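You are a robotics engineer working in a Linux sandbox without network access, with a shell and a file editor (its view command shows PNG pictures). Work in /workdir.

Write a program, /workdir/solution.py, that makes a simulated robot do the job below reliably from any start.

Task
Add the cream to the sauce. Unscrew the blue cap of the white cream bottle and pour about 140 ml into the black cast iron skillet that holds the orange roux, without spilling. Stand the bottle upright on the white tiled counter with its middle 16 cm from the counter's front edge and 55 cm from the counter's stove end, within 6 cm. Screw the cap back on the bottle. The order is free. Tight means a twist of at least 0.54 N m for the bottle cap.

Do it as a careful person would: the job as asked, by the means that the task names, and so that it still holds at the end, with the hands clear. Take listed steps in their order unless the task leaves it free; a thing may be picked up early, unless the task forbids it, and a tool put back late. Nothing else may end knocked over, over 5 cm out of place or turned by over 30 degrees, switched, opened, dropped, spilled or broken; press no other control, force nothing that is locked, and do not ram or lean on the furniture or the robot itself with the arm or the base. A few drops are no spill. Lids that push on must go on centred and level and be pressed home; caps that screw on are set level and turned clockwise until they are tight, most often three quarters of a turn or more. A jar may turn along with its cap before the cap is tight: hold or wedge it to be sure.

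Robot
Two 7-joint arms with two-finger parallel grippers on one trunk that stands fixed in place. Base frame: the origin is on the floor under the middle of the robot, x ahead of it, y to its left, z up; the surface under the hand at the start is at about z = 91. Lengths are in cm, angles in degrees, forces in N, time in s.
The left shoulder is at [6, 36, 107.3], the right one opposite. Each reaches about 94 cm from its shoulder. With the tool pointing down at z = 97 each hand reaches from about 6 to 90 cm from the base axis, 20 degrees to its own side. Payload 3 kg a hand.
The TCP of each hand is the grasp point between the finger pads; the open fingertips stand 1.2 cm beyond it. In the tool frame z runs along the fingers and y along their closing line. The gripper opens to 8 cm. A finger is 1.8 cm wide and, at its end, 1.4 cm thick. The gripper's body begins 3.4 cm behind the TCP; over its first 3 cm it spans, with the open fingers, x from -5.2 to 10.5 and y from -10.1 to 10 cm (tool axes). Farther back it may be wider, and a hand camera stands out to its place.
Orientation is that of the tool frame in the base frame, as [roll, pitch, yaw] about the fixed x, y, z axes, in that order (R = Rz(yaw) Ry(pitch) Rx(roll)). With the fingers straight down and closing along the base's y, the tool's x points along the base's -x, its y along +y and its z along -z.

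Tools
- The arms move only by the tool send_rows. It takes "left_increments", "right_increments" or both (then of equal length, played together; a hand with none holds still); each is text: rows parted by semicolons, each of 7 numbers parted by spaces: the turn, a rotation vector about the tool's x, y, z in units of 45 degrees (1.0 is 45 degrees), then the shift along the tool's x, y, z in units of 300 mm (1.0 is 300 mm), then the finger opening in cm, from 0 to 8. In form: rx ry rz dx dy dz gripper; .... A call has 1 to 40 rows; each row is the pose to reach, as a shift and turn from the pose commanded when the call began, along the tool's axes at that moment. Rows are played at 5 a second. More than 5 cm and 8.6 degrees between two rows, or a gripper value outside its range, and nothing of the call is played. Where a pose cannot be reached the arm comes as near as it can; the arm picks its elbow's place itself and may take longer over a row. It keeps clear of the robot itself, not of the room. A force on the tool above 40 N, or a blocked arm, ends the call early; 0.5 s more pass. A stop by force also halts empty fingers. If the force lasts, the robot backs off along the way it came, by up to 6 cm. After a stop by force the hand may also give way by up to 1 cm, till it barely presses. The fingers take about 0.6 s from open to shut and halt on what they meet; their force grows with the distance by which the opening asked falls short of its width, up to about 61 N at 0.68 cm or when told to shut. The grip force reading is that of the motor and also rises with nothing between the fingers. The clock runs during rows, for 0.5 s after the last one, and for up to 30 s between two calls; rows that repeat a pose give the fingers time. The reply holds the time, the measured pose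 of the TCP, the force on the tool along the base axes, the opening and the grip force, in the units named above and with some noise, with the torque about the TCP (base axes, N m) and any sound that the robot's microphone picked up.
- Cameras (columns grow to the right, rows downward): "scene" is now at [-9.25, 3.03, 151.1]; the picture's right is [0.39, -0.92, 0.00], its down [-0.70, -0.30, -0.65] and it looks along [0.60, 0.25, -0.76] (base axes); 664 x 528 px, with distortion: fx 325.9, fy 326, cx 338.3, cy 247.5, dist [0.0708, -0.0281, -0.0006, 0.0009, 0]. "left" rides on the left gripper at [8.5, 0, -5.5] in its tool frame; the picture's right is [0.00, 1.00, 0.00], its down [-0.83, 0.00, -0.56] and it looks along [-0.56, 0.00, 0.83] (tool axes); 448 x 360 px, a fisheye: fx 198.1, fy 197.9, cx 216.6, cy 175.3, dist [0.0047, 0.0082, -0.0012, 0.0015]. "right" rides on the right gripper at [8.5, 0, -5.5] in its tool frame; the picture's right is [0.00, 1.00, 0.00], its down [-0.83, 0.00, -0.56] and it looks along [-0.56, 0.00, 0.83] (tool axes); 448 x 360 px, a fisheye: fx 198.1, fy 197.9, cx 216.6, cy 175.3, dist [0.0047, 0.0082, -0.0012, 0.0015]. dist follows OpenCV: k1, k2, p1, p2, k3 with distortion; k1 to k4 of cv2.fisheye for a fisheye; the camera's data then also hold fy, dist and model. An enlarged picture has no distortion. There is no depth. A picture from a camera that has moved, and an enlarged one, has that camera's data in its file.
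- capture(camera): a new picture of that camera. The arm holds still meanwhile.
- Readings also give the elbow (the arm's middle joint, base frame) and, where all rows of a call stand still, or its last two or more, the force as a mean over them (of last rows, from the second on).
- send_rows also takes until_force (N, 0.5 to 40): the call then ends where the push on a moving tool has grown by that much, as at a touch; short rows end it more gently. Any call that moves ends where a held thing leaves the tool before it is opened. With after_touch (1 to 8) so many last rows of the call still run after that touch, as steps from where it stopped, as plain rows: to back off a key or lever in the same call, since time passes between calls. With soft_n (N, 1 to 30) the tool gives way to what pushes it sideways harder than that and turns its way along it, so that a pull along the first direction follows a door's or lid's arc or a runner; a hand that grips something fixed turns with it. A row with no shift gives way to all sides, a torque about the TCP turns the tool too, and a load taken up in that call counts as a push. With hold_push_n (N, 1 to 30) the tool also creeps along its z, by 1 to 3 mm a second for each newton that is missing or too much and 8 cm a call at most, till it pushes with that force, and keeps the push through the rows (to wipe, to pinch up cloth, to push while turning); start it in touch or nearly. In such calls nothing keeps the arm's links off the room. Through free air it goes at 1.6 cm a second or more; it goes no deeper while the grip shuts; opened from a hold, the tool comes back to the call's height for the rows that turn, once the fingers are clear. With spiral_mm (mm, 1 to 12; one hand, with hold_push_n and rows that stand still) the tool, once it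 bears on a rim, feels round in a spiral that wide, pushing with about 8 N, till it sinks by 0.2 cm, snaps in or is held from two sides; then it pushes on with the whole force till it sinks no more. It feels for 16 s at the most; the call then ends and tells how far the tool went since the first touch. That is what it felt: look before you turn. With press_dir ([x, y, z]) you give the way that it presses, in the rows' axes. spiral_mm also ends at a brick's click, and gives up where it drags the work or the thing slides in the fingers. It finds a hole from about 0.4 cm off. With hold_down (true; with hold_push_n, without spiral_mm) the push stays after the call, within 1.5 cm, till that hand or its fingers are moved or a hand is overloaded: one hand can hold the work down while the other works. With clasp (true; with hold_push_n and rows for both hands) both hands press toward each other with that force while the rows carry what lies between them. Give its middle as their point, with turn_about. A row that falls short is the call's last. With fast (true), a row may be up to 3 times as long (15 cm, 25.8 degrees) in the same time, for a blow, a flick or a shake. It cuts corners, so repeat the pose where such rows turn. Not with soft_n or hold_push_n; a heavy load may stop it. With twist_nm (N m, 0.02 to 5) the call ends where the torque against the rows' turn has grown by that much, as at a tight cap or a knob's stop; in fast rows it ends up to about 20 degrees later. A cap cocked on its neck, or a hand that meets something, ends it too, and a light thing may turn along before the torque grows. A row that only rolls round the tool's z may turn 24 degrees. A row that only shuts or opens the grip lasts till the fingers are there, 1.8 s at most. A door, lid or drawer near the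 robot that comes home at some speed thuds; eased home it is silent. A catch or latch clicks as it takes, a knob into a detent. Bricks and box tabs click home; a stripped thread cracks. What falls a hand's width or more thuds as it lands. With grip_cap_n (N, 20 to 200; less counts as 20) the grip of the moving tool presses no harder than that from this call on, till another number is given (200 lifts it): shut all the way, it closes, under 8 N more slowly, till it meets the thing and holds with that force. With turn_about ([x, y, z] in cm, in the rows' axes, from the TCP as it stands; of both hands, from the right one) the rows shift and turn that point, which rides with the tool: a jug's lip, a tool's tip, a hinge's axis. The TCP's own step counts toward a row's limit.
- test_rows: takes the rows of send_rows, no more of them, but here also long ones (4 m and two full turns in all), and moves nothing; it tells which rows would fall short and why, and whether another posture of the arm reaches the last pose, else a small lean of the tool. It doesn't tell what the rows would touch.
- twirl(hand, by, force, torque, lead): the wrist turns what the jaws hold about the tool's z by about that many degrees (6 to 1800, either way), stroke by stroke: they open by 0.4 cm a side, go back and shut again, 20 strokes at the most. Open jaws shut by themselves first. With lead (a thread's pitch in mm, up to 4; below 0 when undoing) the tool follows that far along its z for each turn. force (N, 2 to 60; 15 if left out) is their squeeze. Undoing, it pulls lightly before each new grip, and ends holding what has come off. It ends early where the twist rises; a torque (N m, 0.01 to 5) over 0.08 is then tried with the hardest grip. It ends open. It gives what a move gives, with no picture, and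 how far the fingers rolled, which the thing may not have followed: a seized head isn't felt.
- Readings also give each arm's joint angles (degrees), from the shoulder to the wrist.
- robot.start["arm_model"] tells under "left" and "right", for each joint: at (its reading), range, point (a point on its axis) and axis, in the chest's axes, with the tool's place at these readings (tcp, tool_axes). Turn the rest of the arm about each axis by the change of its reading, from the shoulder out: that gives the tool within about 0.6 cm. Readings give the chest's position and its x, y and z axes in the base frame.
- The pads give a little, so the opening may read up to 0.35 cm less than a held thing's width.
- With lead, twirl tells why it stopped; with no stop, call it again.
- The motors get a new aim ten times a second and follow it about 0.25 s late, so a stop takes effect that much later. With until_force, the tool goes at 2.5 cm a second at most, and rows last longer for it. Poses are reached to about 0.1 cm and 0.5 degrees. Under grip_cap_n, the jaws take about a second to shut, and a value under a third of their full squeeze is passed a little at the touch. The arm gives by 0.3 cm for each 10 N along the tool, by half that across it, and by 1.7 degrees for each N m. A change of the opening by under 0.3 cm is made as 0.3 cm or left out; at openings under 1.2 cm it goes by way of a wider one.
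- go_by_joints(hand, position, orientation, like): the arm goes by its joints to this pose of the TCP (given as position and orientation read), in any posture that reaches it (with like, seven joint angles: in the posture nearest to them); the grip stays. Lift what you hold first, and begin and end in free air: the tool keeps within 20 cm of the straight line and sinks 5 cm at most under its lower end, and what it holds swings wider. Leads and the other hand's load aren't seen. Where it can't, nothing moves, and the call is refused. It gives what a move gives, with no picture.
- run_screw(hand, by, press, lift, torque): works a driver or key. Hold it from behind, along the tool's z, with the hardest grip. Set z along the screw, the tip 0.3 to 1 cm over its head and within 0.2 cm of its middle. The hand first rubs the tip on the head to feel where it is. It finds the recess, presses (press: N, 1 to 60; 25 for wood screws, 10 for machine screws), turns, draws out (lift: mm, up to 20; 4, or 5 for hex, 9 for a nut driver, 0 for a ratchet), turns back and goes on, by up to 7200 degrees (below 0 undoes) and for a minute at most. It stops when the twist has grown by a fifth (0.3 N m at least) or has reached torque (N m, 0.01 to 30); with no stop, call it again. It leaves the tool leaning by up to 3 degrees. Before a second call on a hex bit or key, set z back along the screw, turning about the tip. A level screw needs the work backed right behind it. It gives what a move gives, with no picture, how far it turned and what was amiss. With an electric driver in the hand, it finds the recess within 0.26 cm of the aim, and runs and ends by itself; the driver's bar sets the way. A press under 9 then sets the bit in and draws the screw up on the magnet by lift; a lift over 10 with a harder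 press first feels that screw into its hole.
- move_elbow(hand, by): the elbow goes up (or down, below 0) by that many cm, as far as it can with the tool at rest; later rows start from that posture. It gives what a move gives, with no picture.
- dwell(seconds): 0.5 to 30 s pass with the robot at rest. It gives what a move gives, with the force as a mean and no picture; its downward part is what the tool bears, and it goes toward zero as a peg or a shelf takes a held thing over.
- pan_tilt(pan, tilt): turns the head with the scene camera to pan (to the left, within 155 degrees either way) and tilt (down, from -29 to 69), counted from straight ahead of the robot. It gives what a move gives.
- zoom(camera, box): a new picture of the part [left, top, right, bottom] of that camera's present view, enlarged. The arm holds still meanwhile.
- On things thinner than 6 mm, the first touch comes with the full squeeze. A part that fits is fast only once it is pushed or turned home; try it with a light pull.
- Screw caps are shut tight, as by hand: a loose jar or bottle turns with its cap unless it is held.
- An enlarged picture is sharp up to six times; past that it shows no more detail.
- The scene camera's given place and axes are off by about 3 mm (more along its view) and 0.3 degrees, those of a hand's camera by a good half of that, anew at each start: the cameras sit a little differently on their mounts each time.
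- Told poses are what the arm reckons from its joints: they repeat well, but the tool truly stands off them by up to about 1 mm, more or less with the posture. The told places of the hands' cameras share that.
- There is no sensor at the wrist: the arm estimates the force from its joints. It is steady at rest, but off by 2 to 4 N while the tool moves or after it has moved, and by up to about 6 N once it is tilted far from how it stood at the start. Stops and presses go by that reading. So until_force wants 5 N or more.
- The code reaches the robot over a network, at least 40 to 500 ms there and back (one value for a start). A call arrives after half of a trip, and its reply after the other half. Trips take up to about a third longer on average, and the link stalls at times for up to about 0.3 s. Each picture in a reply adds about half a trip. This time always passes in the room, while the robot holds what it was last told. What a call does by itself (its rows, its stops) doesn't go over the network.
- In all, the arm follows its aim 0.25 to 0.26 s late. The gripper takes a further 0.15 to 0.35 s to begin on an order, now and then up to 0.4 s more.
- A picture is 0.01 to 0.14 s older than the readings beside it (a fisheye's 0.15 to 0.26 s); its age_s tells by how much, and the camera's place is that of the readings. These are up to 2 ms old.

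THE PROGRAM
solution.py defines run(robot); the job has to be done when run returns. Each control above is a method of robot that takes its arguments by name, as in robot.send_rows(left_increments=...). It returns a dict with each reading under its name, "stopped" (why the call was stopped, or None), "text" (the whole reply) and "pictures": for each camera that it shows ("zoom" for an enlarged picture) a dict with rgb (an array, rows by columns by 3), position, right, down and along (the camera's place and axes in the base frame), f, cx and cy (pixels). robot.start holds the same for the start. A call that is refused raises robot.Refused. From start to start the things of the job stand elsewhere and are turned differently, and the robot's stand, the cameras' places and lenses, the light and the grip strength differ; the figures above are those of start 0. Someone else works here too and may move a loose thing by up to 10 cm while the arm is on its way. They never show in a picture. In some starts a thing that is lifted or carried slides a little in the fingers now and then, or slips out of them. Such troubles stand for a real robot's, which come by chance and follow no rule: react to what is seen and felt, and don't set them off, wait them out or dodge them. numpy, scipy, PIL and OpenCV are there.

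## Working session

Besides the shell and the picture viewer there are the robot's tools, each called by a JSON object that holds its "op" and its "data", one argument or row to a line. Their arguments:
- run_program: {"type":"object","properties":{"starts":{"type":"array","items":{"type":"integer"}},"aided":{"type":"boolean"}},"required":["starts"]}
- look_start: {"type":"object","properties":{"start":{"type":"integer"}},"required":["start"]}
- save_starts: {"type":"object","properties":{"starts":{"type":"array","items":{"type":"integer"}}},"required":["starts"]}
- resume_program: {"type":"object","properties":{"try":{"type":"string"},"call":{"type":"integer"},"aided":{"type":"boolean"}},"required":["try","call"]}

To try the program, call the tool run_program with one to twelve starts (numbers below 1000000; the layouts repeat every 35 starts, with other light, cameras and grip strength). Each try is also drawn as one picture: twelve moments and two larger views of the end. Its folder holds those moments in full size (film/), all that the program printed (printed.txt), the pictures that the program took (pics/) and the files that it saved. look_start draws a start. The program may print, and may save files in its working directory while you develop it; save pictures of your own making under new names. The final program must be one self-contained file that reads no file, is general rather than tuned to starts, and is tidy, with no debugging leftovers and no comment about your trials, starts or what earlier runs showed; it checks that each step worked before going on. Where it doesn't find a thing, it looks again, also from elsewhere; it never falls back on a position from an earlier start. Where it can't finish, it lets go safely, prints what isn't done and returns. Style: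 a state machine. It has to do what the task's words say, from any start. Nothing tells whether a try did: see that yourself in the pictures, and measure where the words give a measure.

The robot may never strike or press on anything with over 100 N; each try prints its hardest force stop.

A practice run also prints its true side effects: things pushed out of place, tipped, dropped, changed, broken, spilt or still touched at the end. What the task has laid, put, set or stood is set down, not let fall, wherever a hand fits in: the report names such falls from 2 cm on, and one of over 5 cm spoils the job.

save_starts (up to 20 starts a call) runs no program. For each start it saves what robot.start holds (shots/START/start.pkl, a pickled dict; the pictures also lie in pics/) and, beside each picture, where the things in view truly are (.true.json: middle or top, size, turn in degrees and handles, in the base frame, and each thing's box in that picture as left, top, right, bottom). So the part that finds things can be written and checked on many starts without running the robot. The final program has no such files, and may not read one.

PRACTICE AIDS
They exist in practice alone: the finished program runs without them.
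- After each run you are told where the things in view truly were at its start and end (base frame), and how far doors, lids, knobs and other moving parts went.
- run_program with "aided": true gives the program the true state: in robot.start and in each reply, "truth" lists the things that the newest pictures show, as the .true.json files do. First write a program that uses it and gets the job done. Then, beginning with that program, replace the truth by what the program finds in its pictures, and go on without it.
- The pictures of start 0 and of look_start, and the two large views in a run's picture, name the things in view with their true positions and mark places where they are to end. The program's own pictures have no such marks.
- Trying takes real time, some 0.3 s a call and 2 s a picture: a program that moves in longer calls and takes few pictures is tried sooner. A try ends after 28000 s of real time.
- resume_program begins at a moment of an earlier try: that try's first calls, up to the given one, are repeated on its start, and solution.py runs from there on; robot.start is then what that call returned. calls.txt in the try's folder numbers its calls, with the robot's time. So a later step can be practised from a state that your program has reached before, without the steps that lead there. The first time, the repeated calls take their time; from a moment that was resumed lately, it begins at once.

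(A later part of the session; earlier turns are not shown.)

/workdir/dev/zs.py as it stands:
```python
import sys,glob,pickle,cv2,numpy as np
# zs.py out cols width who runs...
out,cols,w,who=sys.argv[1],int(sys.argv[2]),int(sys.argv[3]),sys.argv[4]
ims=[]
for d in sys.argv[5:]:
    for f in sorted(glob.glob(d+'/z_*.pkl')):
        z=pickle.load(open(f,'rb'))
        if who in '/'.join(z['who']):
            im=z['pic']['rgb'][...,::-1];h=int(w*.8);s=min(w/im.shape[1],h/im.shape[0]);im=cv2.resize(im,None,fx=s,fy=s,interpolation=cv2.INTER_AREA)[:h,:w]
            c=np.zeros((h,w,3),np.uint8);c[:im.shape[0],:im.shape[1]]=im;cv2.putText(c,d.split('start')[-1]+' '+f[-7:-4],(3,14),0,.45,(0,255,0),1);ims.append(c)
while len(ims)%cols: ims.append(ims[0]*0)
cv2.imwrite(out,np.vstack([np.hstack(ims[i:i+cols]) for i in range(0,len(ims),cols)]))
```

```bash
cd /workdir; d=$(ls -d runs/025*); python3 dev/zs.py /tmp/m.png 3 600 '' $d; grep "truth crema" $d/log.txt | head -12
```

```text
       truth crema bottle [40.0, 5.1, 104.2] yaw -105.0 tilt 85
       truth crema bottle [40.0, 5.1, 104.2] yaw -105.0 tilt 85
       truth crema bottle [40.0, 5.1, 104.2] yaw -105.0 tilt 85
       truth crema bottle [40.0, 5.1, 104.2] yaw -105.0 tilt 85
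       truth crema bottle [40.0, 5.1, 104.2] yaw -105.0 tilt 85
       truth crema bottle [42.8, 4.5, 108.9] yaw -145.0 tilt 0
       truth crema bottle [42.8, 4.5, 108.9] yaw -145.0 tilt 0
       truth crema bottle [33.0, -10.0, 100.1] yaw -125.0 tilt 0
       truth crema bottle [33.0, -10.0, 100.1] yaw -125.0 tilt 0
       truth crema bottle [33.0, -10.0, 100.1] yaw -125.0 tilt 0
```

View /tmp/m.png

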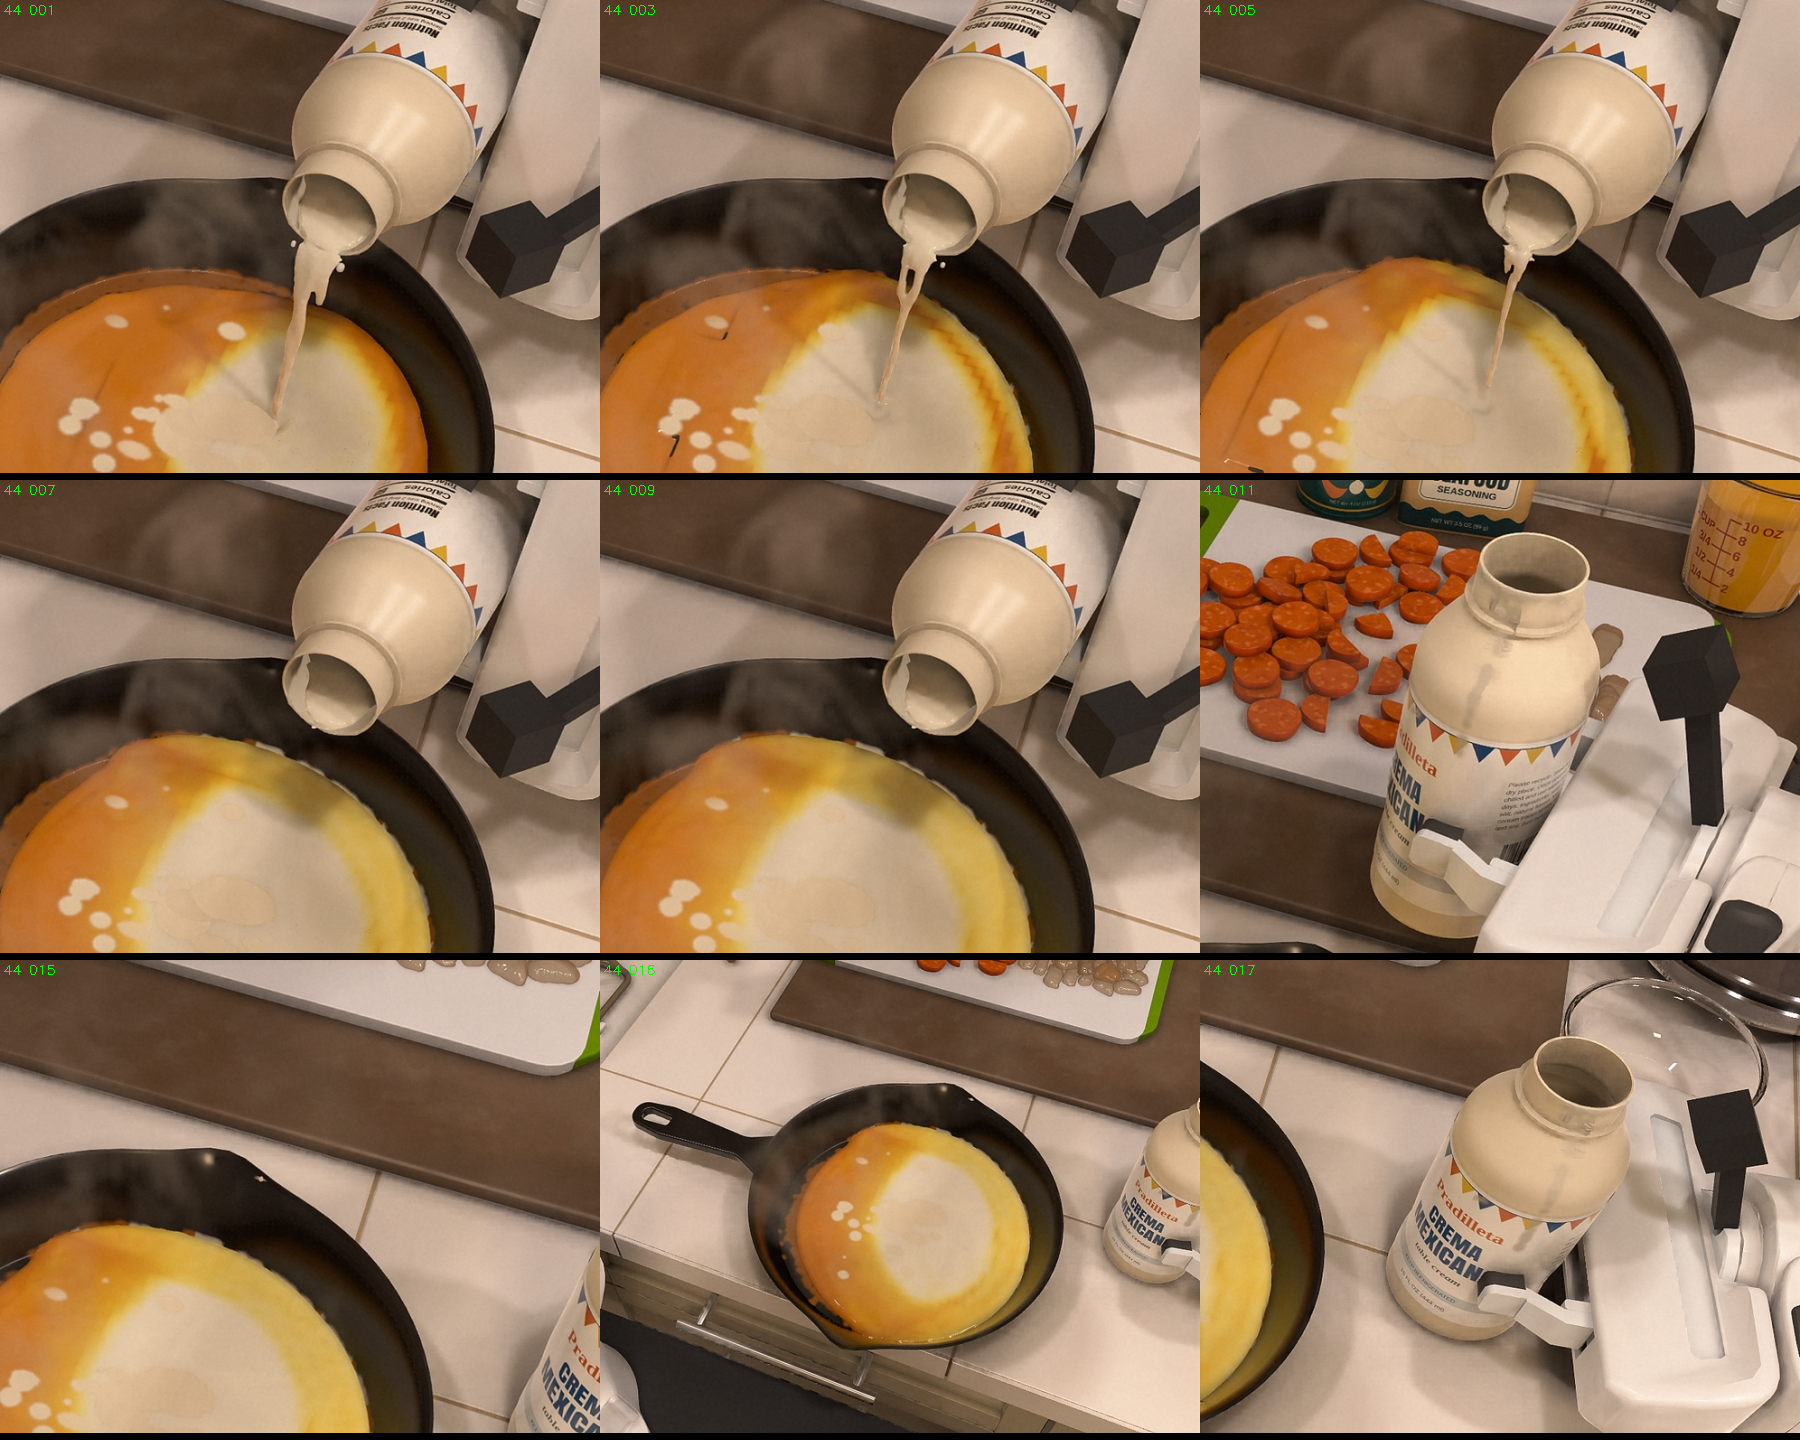

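```bash
cd /workdir/dev; ls; wc -l p1_head.py p2_rig.py p3_job.py; cat p1_head.py
```

```text
base.py
calib.py
datagrab.py
depth.py
dump.py
e1.py
e2.py
e3.py
e4.py
e5.py
e6.py
e7.py
e8.py
e9.py
ed.py
kin.py
mont.py
nopour.py
old_p2.py
old_p3.py
p1_head.py
p2_rig.py
p3_job.py
p9_dev.py
resume.py
rightgrab.py
sm.sh
t1.py
t10.py
t11.py
t12.py
t13.py
t14.py
t15.py
t16.py
t17.py
t18.py
t19.py
t2.py
t20.py
t21.py
t22.py
t23.py
t24.py
t25.py
t26.py
t27.py
t28.py
t3.py
t4.py
t5.py
t6.py
t7.py
t8.py
t9.py
vis.py
x1.py
x2.py
x3.py
x4.py
zs.py
  452 p1_head.py
  127 p2_rig.py
  506 p3_job.py
 1085 total
"""Adds cream to the sauce in the skillet, then leaves the bottle capped at its place.

Lengths are in cm, angles in degrees, volumes in ml; places are in the robot's base frame.
"""
from collections import Counter
from contextlib import suppress

import cv2
import numpy as np
from scipy import ndimage
from scipy.optimize import brentq, least_squares
from scipy.spatial.transform import Rotation, Slerp

# The job
DOSE = 140.0
DOSE_SLACK = 15.0
LIFTS = 5
POUR_TIME = 6.0
DRAIN_TIME = 25.0
FROM_FRONT = 16.0
FROM_STOVE = 55.0
PLACE_SLACK = 5.0
TIGHT = 0.9
COUNTER_Z = 91.0

# The bottle; heights count from its foot
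BODY_R = 3.75
BORE_R = 3.65
MOUTH_R = 1.95
MOUTH_H = 18.14
NECK_LENGTH = 2.0
BRIM = 0.4
PITCH = 3.0
ON_RIM = 0.9
CAP_R = 2.4
CAP_THICK = 1.5
CAP_H = 17.67
LABEL_H = 12.0
BORE_PROFILE = ([0.0, NECK_LENGTH, 3.0, 4.3, 5.3, 12.0, 17.9], [MOUTH_R, MOUTH_R, 2.75, 3.45, BORE_R, BORE_R, 3.0])

# The skillet
PAN_R = 13.0
PAN_H = 4.5
PAN_HANDLE = 26.0

# The grippers
SIDES = {"left": 1.0, "right": -1.0}
OPEN = 8.0
AROUND_CAP = 6.0
REACH = 93.4
CARRY_H = 17.6
CARRY_LIFT = 4.8
HOLD_H = 6.5
HOLD_DEPTH = 0.45
HOLD_HEADING = 100.0
SAG_SLACK = 2.0
TWIST_H = 18.0
TWIST_HEADING = 190.0
TRAVEL_H = 15.3
POUR_H = 13.0
POUR_HEADING = 80.0
LOOKOUTS = [("scene", 10.0, 45.0), ("scene", 25.0, 42.0), ("scene", -10.0, 42.0), ("right", 30.0, 0.0),
            ("left", -30.0, 0.0), ("scene", 0.0, 55.0), ("scene", 5.0, 30.0)]

UP = np.array([0.0, 0.0, 1.0])


# ---------------------------------------------------------------- geometry

def unit(v):
    return v / np.linalg.norm(v, axis=-1, keepdims=True)


def level_dir(heading):
    """Horizontal unit vector(s) at a heading."""
    a = np.radians(heading)
    return np.stack([np.cos(a), np.sin(a), np.zeros_like(a)], axis=-1)


def heading_of(v):
    return float(np.degrees(np.arctan2(v[1], v[0])))


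def at_height(point, z):
    return np.array([point[0], point[1], z])


def gap(a, b):
    """Distance between two points as seen from above."""
    return float(np.hypot(a[0] - b[0], a[1] - b[1]))


def turn(axis, angle):
    return Rotation.from_rotvec(np.radians(angle) * axis).as_matrix()


def leaning(axis):
    """The turn that takes the vertical to an axis; a lean too small to be sure of counts as none."""
    pivot = np.cross(UP, axis)
    lean = np.degrees(np.arcsin(np.linalg.norm(pivot)))
    return turn(unit(pivot), lean) if lean > 3 else np.eye(3)


def tool_axes(heading, dip):
    """The fingers point along the heading, dipped under the horizontal, with the camera on top."""
    ahead, left = level_dir(heading), level_dir(heading + 90.0)
    return turn(left, dip) @ np.column_stack([UP, -left, ahead])


def circle(axis, radius, count):
    u = unit(np.cross(axis, np.eye(3)[np.argmin(np.abs(axis))]))
    a = np.linspace(0.0, 2 * np.pi, count, endpoint=False)[:, None]
    return radius * (np.cos(a) * u + np.sin(a) * np.cross(axis, u))


def path(poses, step, swing):
    """Poses from the first through the others, eased at both ends, at most step cm and swing degrees apart."""
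    points = np.array([point for point, _ in poses], float)
    turns = Rotation.from_matrix([axes for _, axes in poses])
    legs = np.maximum(np.linalg.norm(np.diff(points, axis=0), axis=1) / step,
                      np.degrees((turns[1:] * turns[:-1].inv()).magnitude()) / swing)
    marks = np.r_[0, np.cumsum(legs + 1e-3)]
    rows = np.arange(1, np.ceil(marks[-1]) + 3)
    pace = np.minimum(np.minimum(rows, rows[::-1]), 3)
    stations = np.cumsum(pace) / pace.sum() * marks[-1]
    places = np.column_stack([np.interp(stations, marks, c) for c in points.T])
    return list(zip(places, Slerp(marks, turns)(stations).as_matrix()))


# ---------------------------------------------------------------- cameras

def project(cam, points):
    """Pixels (column, row) at which a camera sees points."""
    d = np.asarray(points, float) - cam["position"]
    x, y, z = d @ cam["right"], d @ cam["down"], d @ cam["along"]
    k = cam.get("dist")
    if cam.get("model") == "fisheye":
        r = np.hypot(x, y) + 1e-12
        t = np.arctan2(r, z)
        scale = t * (1 + k[0] * t**2 + k[1] * t**4 + k[2] * t**6 + k[3] * t**8) / r
        x, y = x * scale, y * scale
    else:
        z = np.maximum(z, 1e-3)
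        x, y = x / z, y / z
        if k is not None:
            r2 = np.minimum(x * x + y * y, 2.5)
            scale = 1 + k[0] * r2 + k[1] * r2**2 + k[4] * r2**3
            x, y = x * scale, y * scale
    return np.stack([cam["cx"] + cam["f"] * x, cam["cy"] + cam.get("fy", cam["f"]) * y], axis=-1)


def ray(cam, pixel):
    """Unit vector from a camera through a pixel."""
    x = (pixel[0] - cam["cx"]) / cam["f"]
    y = (pixel[1] - cam["cy"]) / cam.get("fy", cam["f"])
    side = unit(x * cam["right"] + (y + 1e-9) * cam["down"])
    t = np.linspace(0.0, 1.45, 600)[:, None]
    fan = np.cos(t) * cam["along"] + np.sin(t) * side
    middle = np.array([cam["cx"], cam["cy"]])
    reach = np.linalg.norm(project(cam, cam["position"] + fan) - middle, axis=1)
    t = np.interp(np.linalg.norm(pixel - middle), reach, t[:, 0])
    return np.cos(t) * cam["along"] + np.sin(t) * side


def sample(image, pixels):
    """Image values at a grid of pixels; nan outside the image."""
    pixels = np.clip(pixels, -1e4, 1e4).astype(np.float32)
    return cv2.remap(image.astype(np.float32), pixels[..., 0], pixels[..., 1], cv2.INTER_LINEAR,
                     borderMode=cv2.BORDER_CONSTANT, borderValue=(np.nan,) * 4)


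def grid(origin, first, second, a, b):
    """Points origin + a * first + b * second, with a along the rows and b along the columns."""
    return origin + a[:, None, None] * first + b[None, :, None] * second


def log_brightness(pic, blur=0.7):
    return np.log(cv2.GaussianBlur(pic["rgb"].astype(np.float32).mean(axis=2), (0, 0), blur) + 6.0)


def blueness(pic, blur=0.7):
    """Log ratio of blue to red; zero on white and grey things, whatever the camera's colour cast."""
    rgb = cv2.GaussianBlur((pic["rgb"] / pic["white"]).astype(np.float32), (0, 0), blur) + 8.0
    return np.log(rgb[..., 2] / rgb[..., 0])


def white_of(pic):
    """The colour cast of a wide picture, from its bright parts."""
    rgb = pic["rgb"].reshape(-1, 3).astype(float)
    rgb = rgb[rgb.max(axis=1) < 252]
    white = np.median(rgb[rgb[:, 2] >= np.percentile(rgb[:, 2], 85)], axis=0)
    return white / white.mean()


def disc(radius):
    size = 2 * int(radius) + 1
    return cv2.getStructuringElement(cv2.MORPH_ELLIPSE, (size, size))


def peak(scores):
    return np.unravel_index(np.argmax(scores), scores.shape)


# ---------------------------------------------------------------- finding things

def find_front_edge(pic):
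    """A point of the counter's front edge and the heading that leads from it to the wall."""
    light = log_brightness(pic)
    depths, across = np.arange(5.0, 50.0, 0.25), np.arange(-35.0, 25.0, 0.5)
    white = np.percentile(light, 80)
    best, found = 0.4, None
    for heading in np.arange(-20.0, 20.1, 0.5):
        inward = level_dir(heading)
        view = sample(light, project(pic, grid(COUNTER_Z * UP, inward, level_dir(heading + 90), depths, across)))
        edge = np.clip(np.nan_to_num(view[26:-8] - view[22:-12]), -0.2, 0.3).mean(axis=1)
        over_cupboard = np.median(np.nan_to_num(view[28:-6] - view[:-34]), axis=1)
        uneven = np.median(np.abs(np.nan_to_num(view[34:] - view[26:-8])), axis=1)
        too_dark = np.maximum(white - 0.25 - np.median(np.nan_to_num(view[28:-6]), axis=1), 0.0)
        score = 2 * edge + np.minimum(over_cupboard, 0.3) - uneven - 2 * too_dark
        if score.max() > best:
            best, found = score.max(), (COUNTER_Z * UP + depths[24 + score.argmax()] * inward, heading)
    return found


def find_counter(pic):
    """The counter's front corner at the stove, and the heading from its front edge to the wall.

    The stove is told by its pair of burners; the counter ends where tile changes to enamel before them.
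    """
    edge = find_front_edge(pic)
    if edge is None:
        return None
    origin, heading = edge
    inward, leftward = level_dir(heading), level_dir(heading + 90)
    cell = 0.25
    depths, across = np.arange(5.0, 70.0, cell), np.arange(-15.0, 95.0, cell)
    pixels = project(pic, grid(origin, inward, leftward, depths, across))
    light, blue = sample(log_brightness(pic), pixels), sample(blueness(pic), pixels)

    filled = np.nan_to_num(light, nan=np.nanmedian(light))
    core = cv2.dilate(cv2.GaussianBlur(filled, (0, 0), 1.0 / cell), disc(2.0 / cell))
    around = [ndimage.shift(filled, 8.5 / cell * level_dir(h)[:2], order=0, mode="nearest") for h in range(0, 360, 20)]
    burner = np.percentile(around, 35, axis=0) - core
    front, back = (burner[np.abs(depths - depth) < 8].max(axis=0) for depth in (20, 54))
    pair = front + ndimage.maximum_filter1d(back, int(5 / cell))
    if min(front[pair.argmax()], pair.max() - front[pair.argmax()]) < 0.3:
        return None

    tile = (light - 3 * blue)[depths < 55]
    step = np.median(np.nan_to_num(tile[:, :-6] - tile[:, 6:]), axis=0)
    places = across[3:-3]
    step[np.abs(across[pair.argmax()] - 16.5 - places) > 3] = 0
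    if step.max() < 0.03:
        return None
    return origin + places[step.argmax()] * leftward, heading


def fit_skillet(pic, rough):
    """The middle of the skillet's rim, sought near a rough place, and the heading of its handle."""
    light = log_brightness(pic)
    headings = np.arange(0.0, 360.0, 4.0)
    spokes = level_dir(headings)
    shifts = np.arange(-11.0, 11.01, 0.25)
    middles = grid(at_height(rough, COUNTER_Z + PAN_H), level_dir(0.0), level_dir(90.0), shifts, shifts)
    middles = middles.reshape(-1, 1, 3)
    inside, outside = (sample(light, project(pic, middles + r * spokes)) for r in (PAN_R - 0.4, PAN_R + 0.4))
    rim = np.clip(np.nan_to_num(outside - inside), -0.5, 1.0).mean(axis=1)
    DBG.append(rim.max().round(2).item())
    if rim.max() < 0.33:
        return None
    middle = middles[rim.argmax(), 0]
    bars = middle + np.arange(PAN_R + 2, PAN_HANDLE - 3)[:, None, None] * spokes
    dark = np.nan_to_num(sample(light, project(pic, bars - 0.5 * UP)), nan=6.0).mean(axis=0)
    return middle, headings[dark.argmin()]


def find_skillet(pic):
    """The black rim round the largest pool of orange on the counter."""
    cell = 0.5
    xs, ys = np.arange(5.0, 85.0, cell), np.arange(-55.0, 65.0, cell)
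    plane = grid((COUNTER_Z + 1.5) * UP, level_dir(0.0), level_dir(90.0), xs, ys)
    pixels = project(pic, plane)
    light, blue = sample(log_brightness(pic), pixels), sample(blueness(pic), pixels)
    white = light > np.nanpercentile(light, 70)
    orange = (blue < np.median(blue[white]) - 0.5) & (light > np.median(light[white]) - 0.85)
    pool = disc(8.5 / cell).astype(np.float32)
    cover = cv2.filter2D(orange.astype(np.float32), -1, pool / pool.sum(), borderType=cv2.BORDER_CONSTANT)
    while cover.max() > 0.15:
        rough = plane[peak(cover)]
        cover[np.linalg.norm(plane - rough, axis=2) < 10] = 0
        skillet = fit_skillet(pic, rough)
        if skillet:
            return skillet
    return None


def blue_spots(pic):
    """Pixels of a wide picture that may show the cap, likeliest first."""
    light = log_brightness(pic, 1.5)
    score = blueness(pic, 1.5) - 0.3 * np.maximum(light - np.percentile(light, 80) + 0.9, 0.0)
    rows, columns = np.nonzero((score == ndimage.maximum_filter(score, 31)) & (score > 0.16))
    return [np.array([columns[i], rows[i]], float) for i in np.argsort(-score[rows, columns])[:4]]


def blue_blobs(pic):
    """Solid blue patches: the ray to each and the distance that a cap would have there."""
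    blue = blueness(pic, 1.0)
    for threshold in (0.17, 0.35, 0.0):
        mask = cv2.morphologyEx((blue > threshold).astype(np.uint8), cv2.MORPH_OPEN, disc(2))
        outlines, _ = cv2.findContours(mask, cv2.RETR_EXTERNAL, cv2.CHAIN_APPROX_SIMPLE)
        for outline in sorted(outlines, key=cv2.contourArea, reverse=True)[:3]:
            hull = cv2.convexHull(outline)[:, 0]
            if cv2.contourArea(outline) > max(0.85 * cv2.contourArea(hull), 0.05 * cv2.arcLength(hull, True)**2):
                rays = np.array([ray(pic, pixel) for pixel in hull])
                spread = np.linalg.norm(rays[:, None] - rays[None], axis=2).max() + 1 / pic["f"]
                middle = (hull.min(axis=0) + hull.max(axis=0)) / 2
                yield ray(pic, middle), np.hypot(2 * CAP_R, 0.6 * CAP_THICK) / spread


def fit_cap(pic, middle, axis, may_lean):
    """Fits the cap's outline to the border of the blue area; gives the cap's middle and axis."""
    rgb = cv2.GaussianBlur(pic["rgb"].astype(np.float32), (0, 0), 0.8)
    blue = blueness(pic, 1.0)
    side_is_blue = unit(pic["position"] - middle) @ axis < 0.78  # from higher up it mirrors the bottle
    for span in (0.3, 0.15, 0.07, 0.07):
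        rim = circle(axis, CAP_R, 64)
        rings = [0.97 * rim + 0.5 * CAP_THICK * axis, rim + 0.4 * CAP_THICK * axis, rim - 0.5 * CAP_THICK * axis]
        shape = np.vstack(rings if side_is_blue else rings[:2])
        corners = shape[cv2.convexHull(project(pic, middle + shape).astype(np.float32), returnPoints=False)[:, 0]]
        corners = np.vstack([corners, corners[:1]])
        run = np.r_[0, np.cumsum(np.linalg.norm(np.diff(project(pic, middle + corners), axis=0), axis=1))]
        stations = np.linspace(0, run[-1], 90, endpoint=False)
        outline = np.column_stack([np.interp(stations, run, c) for c in corners.T])
        pixels = project(pic, middle + outline)
        along = unit(np.roll(pixels, -1, axis=0) - np.roll(pixels, 1, axis=0))
        normals = np.column_stack([along[:, 1], -along[:, 0]])
        normals *= np.sign(np.sum(normals * (pixels - pixels.mean(axis=0))))
        size = run[-1] / (2 * np.pi)
        if not 8 < size < len(rgb):
            return None
        steps = np.arange(-(span * size + 4), span * size + 4, 0.5)
        lines = pixels[:, None] + steps[None, :, None] * normals[:, None]
        fall = -ndimage.gaussian_filter1d(np.clip(sample(blue, lines), -0.25, 0.6), 3, axis=1, order=1)
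        change = np.linalg.norm(ndimage.gaussian_filter1d(sample(rgb, lines), 1.5, axis=1, order=1), axis=2)
        fall, change = np.nan_to_num(fall), np.nan_to_num(change)
        near = np.abs(steps - steps[fall.argmax(axis=1)][:, None] - 1.0) <= 2.5
        edges = pixels + steps[(change * near).argmax(axis=1)][:, None] * normals
        seen = fall.max(axis=1) > 0.015
        if seen.mean() < 0.45:
            return None

        def misfit(guess):
            moved = guess[:3] + outline + may_lean * np.cross(guess[3:], outline)
            return np.r_[np.sum((project(pic, moved) - edges) * normals, axis=1)[seen] / size, 0.1 * guess[3:]]

        fit = least_squares(misfit, np.r_[middle, 0, 0, 0], loss="cauchy", f_scale=span / 6)
        middle, axis = fit.x[:3], unit(axis + np.cross(fit.x[3:], axis))
    agreeing = np.sum(np.abs(fit.fun[:-3]) < 0.025 + 0.5 / size)
    DBG.append(agreeing.item())
    return (middle, axis) if agreeing > 0.6 * len(outline) else None


def find_cap(pic, may_lean):
    """The middle and axis of the cap in an enlarged picture of a hand's camera."""
    for way, distance in blue_blobs(pic):
        cap = 6 < distance < 45 and fit_cap(pic, pic["position"] + distance * way, UP, may_lean)
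        if cap:
            return cap
    return None


def fit_mouth(pic, guess):
    """The middle of the upright open bottle's rim, seen from above."""
    light = log_brightness(pic, 1.0)
    spokes = circle(UP, 1.0, 72)
    shifts = np.arange(-1.5, 1.51, 0.05)
    middles = np.vstack([grid(guess + dz * UP, level_dir(0.0), level_dir(90.0), shifts, shifts).reshape(-1, 1, 3)
                         for dz in (-0.3, 0.0, 0.3)])
    lip, inside = (sample(light, project(pic, middles + r * spokes)) for r in (MOUTH_R + 0.05, MOUTH_R - 0.08))
    middle = middles[np.clip(np.nan_to_num(lip - inside), -0.2, 0.2).mean(axis=1).argmax(), 0]
    for span in (0.16, 0.08):
        points = middle + (MOUTH_R + np.arange(-span, span, 0.005))[None, :, None] * spokes[:, None]
        lines = project(pic, points)
        rise = np.nan_to_num(ndimage.gaussian_filter1d(np.exp(sample(light, lines)), 3, axis=1, order=1))
        edges = lines[np.arange(len(spokes)), rise.argmax(axis=1)]
        outward = unit(lines[:, -1] - lines[:, 0])
        fit = least_squares(lambda m: np.sum((project(pic, m + MOUTH_R * spokes) - edges) * outward, axis=1),
                            middle, loss="cauchy", f_scale=0.7)
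        middle = fit.x
    return middle if np.mean(np.abs(fit.fun) < 1.2) > 0.6 else None


def level_points(pic, mouth):
    """Where the inner wall, followed downward, gives way most sharply to the darker surface of the cream."""
    eye, step = pic["position"], 0.025
    depths = np.arange(5.0, 20.0, step)
    wall = mouth + circle(UP, BORE_R, 180)[None] - depths[:, None, None] * UP
    visible = np.ones(wall.shape[:2], bool)
    for z in (mouth[2], mouth[2] - NECK_LENGTH):
        crossing = eye + (wall - eye) * ((z - eye[2]) / (wall[..., 2:] - eye[2]))
        visible &= np.linalg.norm((crossing - mouth)[..., :2], axis=2) < MOUTH_R - 0.08
    view = sample(log_brightness(pic, 0.5), project(pic, wall))
    slope = ndimage.gaussian_filter(view, (5, 3), order=(1, 0), mode=("nearest", "wrap")) / step
    fall = -np.nan_to_num(slope) * visible
    sharpness = fall.max(axis=0)
    columns = np.nonzero(sharpness > max(0.45 * np.percentile(sharpness, 85), 0.3))[0]
    return wall[fall.argmax(axis=0)[columns], columns]


def fit_level(pic, mouth):
    """How far the cream stands under the rim: the depth at which the border of its surface fits the bore."""
    eye, points = pic["position"], level_points(pic, mouth)
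    if len(points) < 50:
        return None

    def misfit(guess):
        onto = (mouth[2] - guess[2] - eye[2]) / (points - eye)[:, 2:]
        offsets = (eye + onto * (points - eye) - mouth)[:, :2] - guess[:2]
        return np.r_[np.linalg.norm(offsets, axis=1) - np.interp(guess[2], *BORE_PROFILE), 0.2 * guess[:2]]

    starts = np.percentile(mouth[2] - points[:, 2], (20, 50, 80))
    bounds = [-2.0, -2.0, 4.0], [2.0, 2.0, 21.0]
    fit = min((least_squares(misfit, [0, 0, depth], bounds=bounds, loss="cauchy", f_scale=0.03) for depth in starts),
              key=lambda fit: fit.cost)
    agreeing = np.sum(np.abs(fit.fun[:-2]) < 0.04)
    DBG.append((fit.x,agreeing.item(),len(points)))
    return fit.x[2] if agreeing > max(45, 0.5 * len(points)) and np.hypot(*fit.x[:2]) < 0.4 else None


def find_pennants(pic, pose):
    """How far over the fingers the label's band of coloured pennants ends on the held bottle; 0 if unseen."""
    here, axes = pose
    heights = np.arange(0.0, 7.5, 0.05)
    a = np.radians(np.arange(-27.0, 28.0))[:, None]
    wall = here + HOLD_DEPTH * axes[:, 2] + BODY_R * (np.sin(a) * axes[:, 1] - np.cos(a) * axes[:, 2])
    view = sample(blueness(pic, 1.5), project(pic, wall + heights[:, None, None] * axes[:, 0]))
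    motley = ndimage.gaussian_filter1d(np.nan_to_num(view.std(axis=1)), 2)
    DBG.append((motley.max(),motley[-15:].max()))
    return heights[motley > 0.09].max(initial=0.0)


# ---------------------------------------------------------------- the cream

def cream_under(drop, tilt):
    """Cream in the tilted bottle when its surface lies so far under the lowest point of the rim."""
    step = 0.05
    depths = np.arange(step / 2, BORE_PROFILE[0][-1], step)
    radii = np.interp(depths, *BORE_PROFILE)
    t = np.radians(max(tilt, 1.0))
    x = np.clip(((depths * np.cos(t) - drop) / np.sin(t) - MOUTH_R) / radii, -1.0, 1.0)
    return float(np.sum(radii**2 * (np.arccos(-x) + x * np.sqrt(1 - x * x))) * step)
DBG=[]
```

```bash
cd /workdir/dev; cat p2_rig.py
```

```text
# ---------------------------------------------------------------- the robot

class Stuck(Exception):
    """The job cannot go on."""


class Halted(Exception):
    """A call was cut short: a hand met something or lost its load, or the controller refused."""


class Rig:
    """The robot's controls in terms of poses; a pose is a place and a matrix with the tool's axes as columns."""

    def __init__(self, robot):
        self.robot = robot
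        self.readings = dict(robot.start)
        self.jaws = {hand: OPEN for hand in SIDES}
        self.loads = {}
        self.views = {name: dict(pic, white=white_of(pic)) for name, pic in robot.start["pictures"].items()}
        self.view_poses = {hand: self.pose(hand) for hand in SIDES}
        self.shoulders = {hand: np.add(robot.start["arm_model"][hand]["point"][0], robot.start["chest position"])
                          for hand in SIDES}

    def call(self, control, **arguments):
        try:
            reply = getattr(self.robot, control)(**arguments)
        except self.robot.Refused as refusal:
            self.readings.update(self.robot.dwell(seconds=0.5))
            raise Halted(str(refusal), []) from refusal
        self.readings.update(reply)
        return reply

    def wait(self, seconds, piece):
        """Holds still by the robot's own clock, in short calls."""
        end = self.readings["t"] + seconds
        while end - self.readings["t"] > 0.4:
            self.call("dwell", seconds=float(np.clip(end - self.readings["t"] - 0.3, 0.5, piece)))

    def pose(self, hand):
        axes = Rotation.from_euler("xyz", self.readings[hand + "_orientation"], degrees=True).as_matrix()
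        return np.array(self.readings[hand + "_position"], float), axes

    def holds(self, hand, radius):
        return hand in self.loads and -0.5 < self.readings[hand + "_width"] - 2 * radius < 0.2

    def lost(self, hand):
        return hand in self.loads and not self.holds(hand, self.loads[hand])

    def play(self, paths, **options):
        """Plays a list of poses for each given hand; where they feel their way, tells whether they touched."""
        feeling = "until_force" in options or "hold_push_n" in options
        count = max(map(len, paths.values()))
        for first in range(0, count, 40):
            rows = {}
            for hand, poses in paths.items():
                here, axes = self.pose(hand)
                poses = (poses + poses[-1:] * (count - len(poses)))[first:first + 40]
                numbers = [[*Rotation.from_matrix(axes.T @ a).as_rotvec(degrees=True) / 45, *axes.T @ (p - here) / 30,
                            self.jaws[hand]] for p, a in poses]
                rows[hand + "_increments"] = "; ".join(" ".join(f"{n:.5f}" for n in row) for row in numbers)
            stopped = self.call("send_rows", **rows, **options)["stopped"]
            if any(map(self.lost, paths)) or (stopped and not feeling):
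                raise Halted(stopped or "a hand lost its load", list(paths))
            if stopped:
                return True
        return False

    def move_all(self, stops, step=4.5, swing=8.0, **options):
        paths = {hand: path([self.pose(hand), *poses], step, swing) + [poses[-1]] for hand, poses in stops.items()}
        return self.play(paths, **options)

    def move(self, hand, *stops, **options):
        return self.move_all({hand: stops}, **options)

    def shift(self, hand, offset, **options):
        here, axes = self.pose(hand)
        return self.move(hand, (here + offset, axes), **options)

    def back_off(self, hand, distance, **options):
        self.shift(hand, -distance * self.pose(hand)[1][:, 2], **options)

    def grip(self, hand, radius, force):
        """Shuts the fingers on a round thing; opens them again where it is not between them."""
        self.jaws[hand] = 0.0
        self.play({hand: [self.pose(hand)] * 2}, grip_cap_n=force)
        self.loads[hand] = radius
        if self.lost(hand):
            self.release(hand)
        return hand in self.loads

    def release(self, hand, opening=OPEN):
        self.loads.pop(hand, None)
        self.jaws[hand] = opening
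        self.play({hand: [self.pose(hand)] * 2})

    def capture(self, camera):
        pic = self.call("capture", camera=camera)["pictures"][camera]
        self.views[camera] = dict(pic, white=self.views[camera]["white"])
        if camera in SIDES:
            self.view_poses[camera] = self.pose(camera)
        return self.views[camera]

    def camera(self, name):
        """A camera's data as it stands now."""
        view = self.views[name]
        if name not in SIDES:
            return view
        (then, old_axes), (now, axes) = self.view_poses[name], self.pose(name)
        change = axes @ old_axes.T
        return dict(view, position=now + change @ (view["position"] - then),
                    **{key: change @ view[key] for key in ("right", "down", "along")})

    def zoom(self, name, point, radius):
        """An enlarged picture of what lies within a radius of a point."""
        camera = self.camera(name)
        size = np.array(camera["rgb"].shape[1::-1])
        share = 2 * radius * camera["f"] / np.linalg.norm(point - camera["position"]) / size[1]
        half = np.clip(share, 1 / 6, 0.95) * size / 2
        middle = np.clip(project(camera, point), half, size - half)
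        box = [int(v) for v in np.r_[middle - half, middle + half]]
        return dict(self.call("zoom", camera=name, box=box)["pictures"]["zoom"], white=camera["white"])

    def face(self, pan, tilt):
        self.call("pan_tilt", pan=pan, tilt=tilt)
        return self.capture("scene")
```

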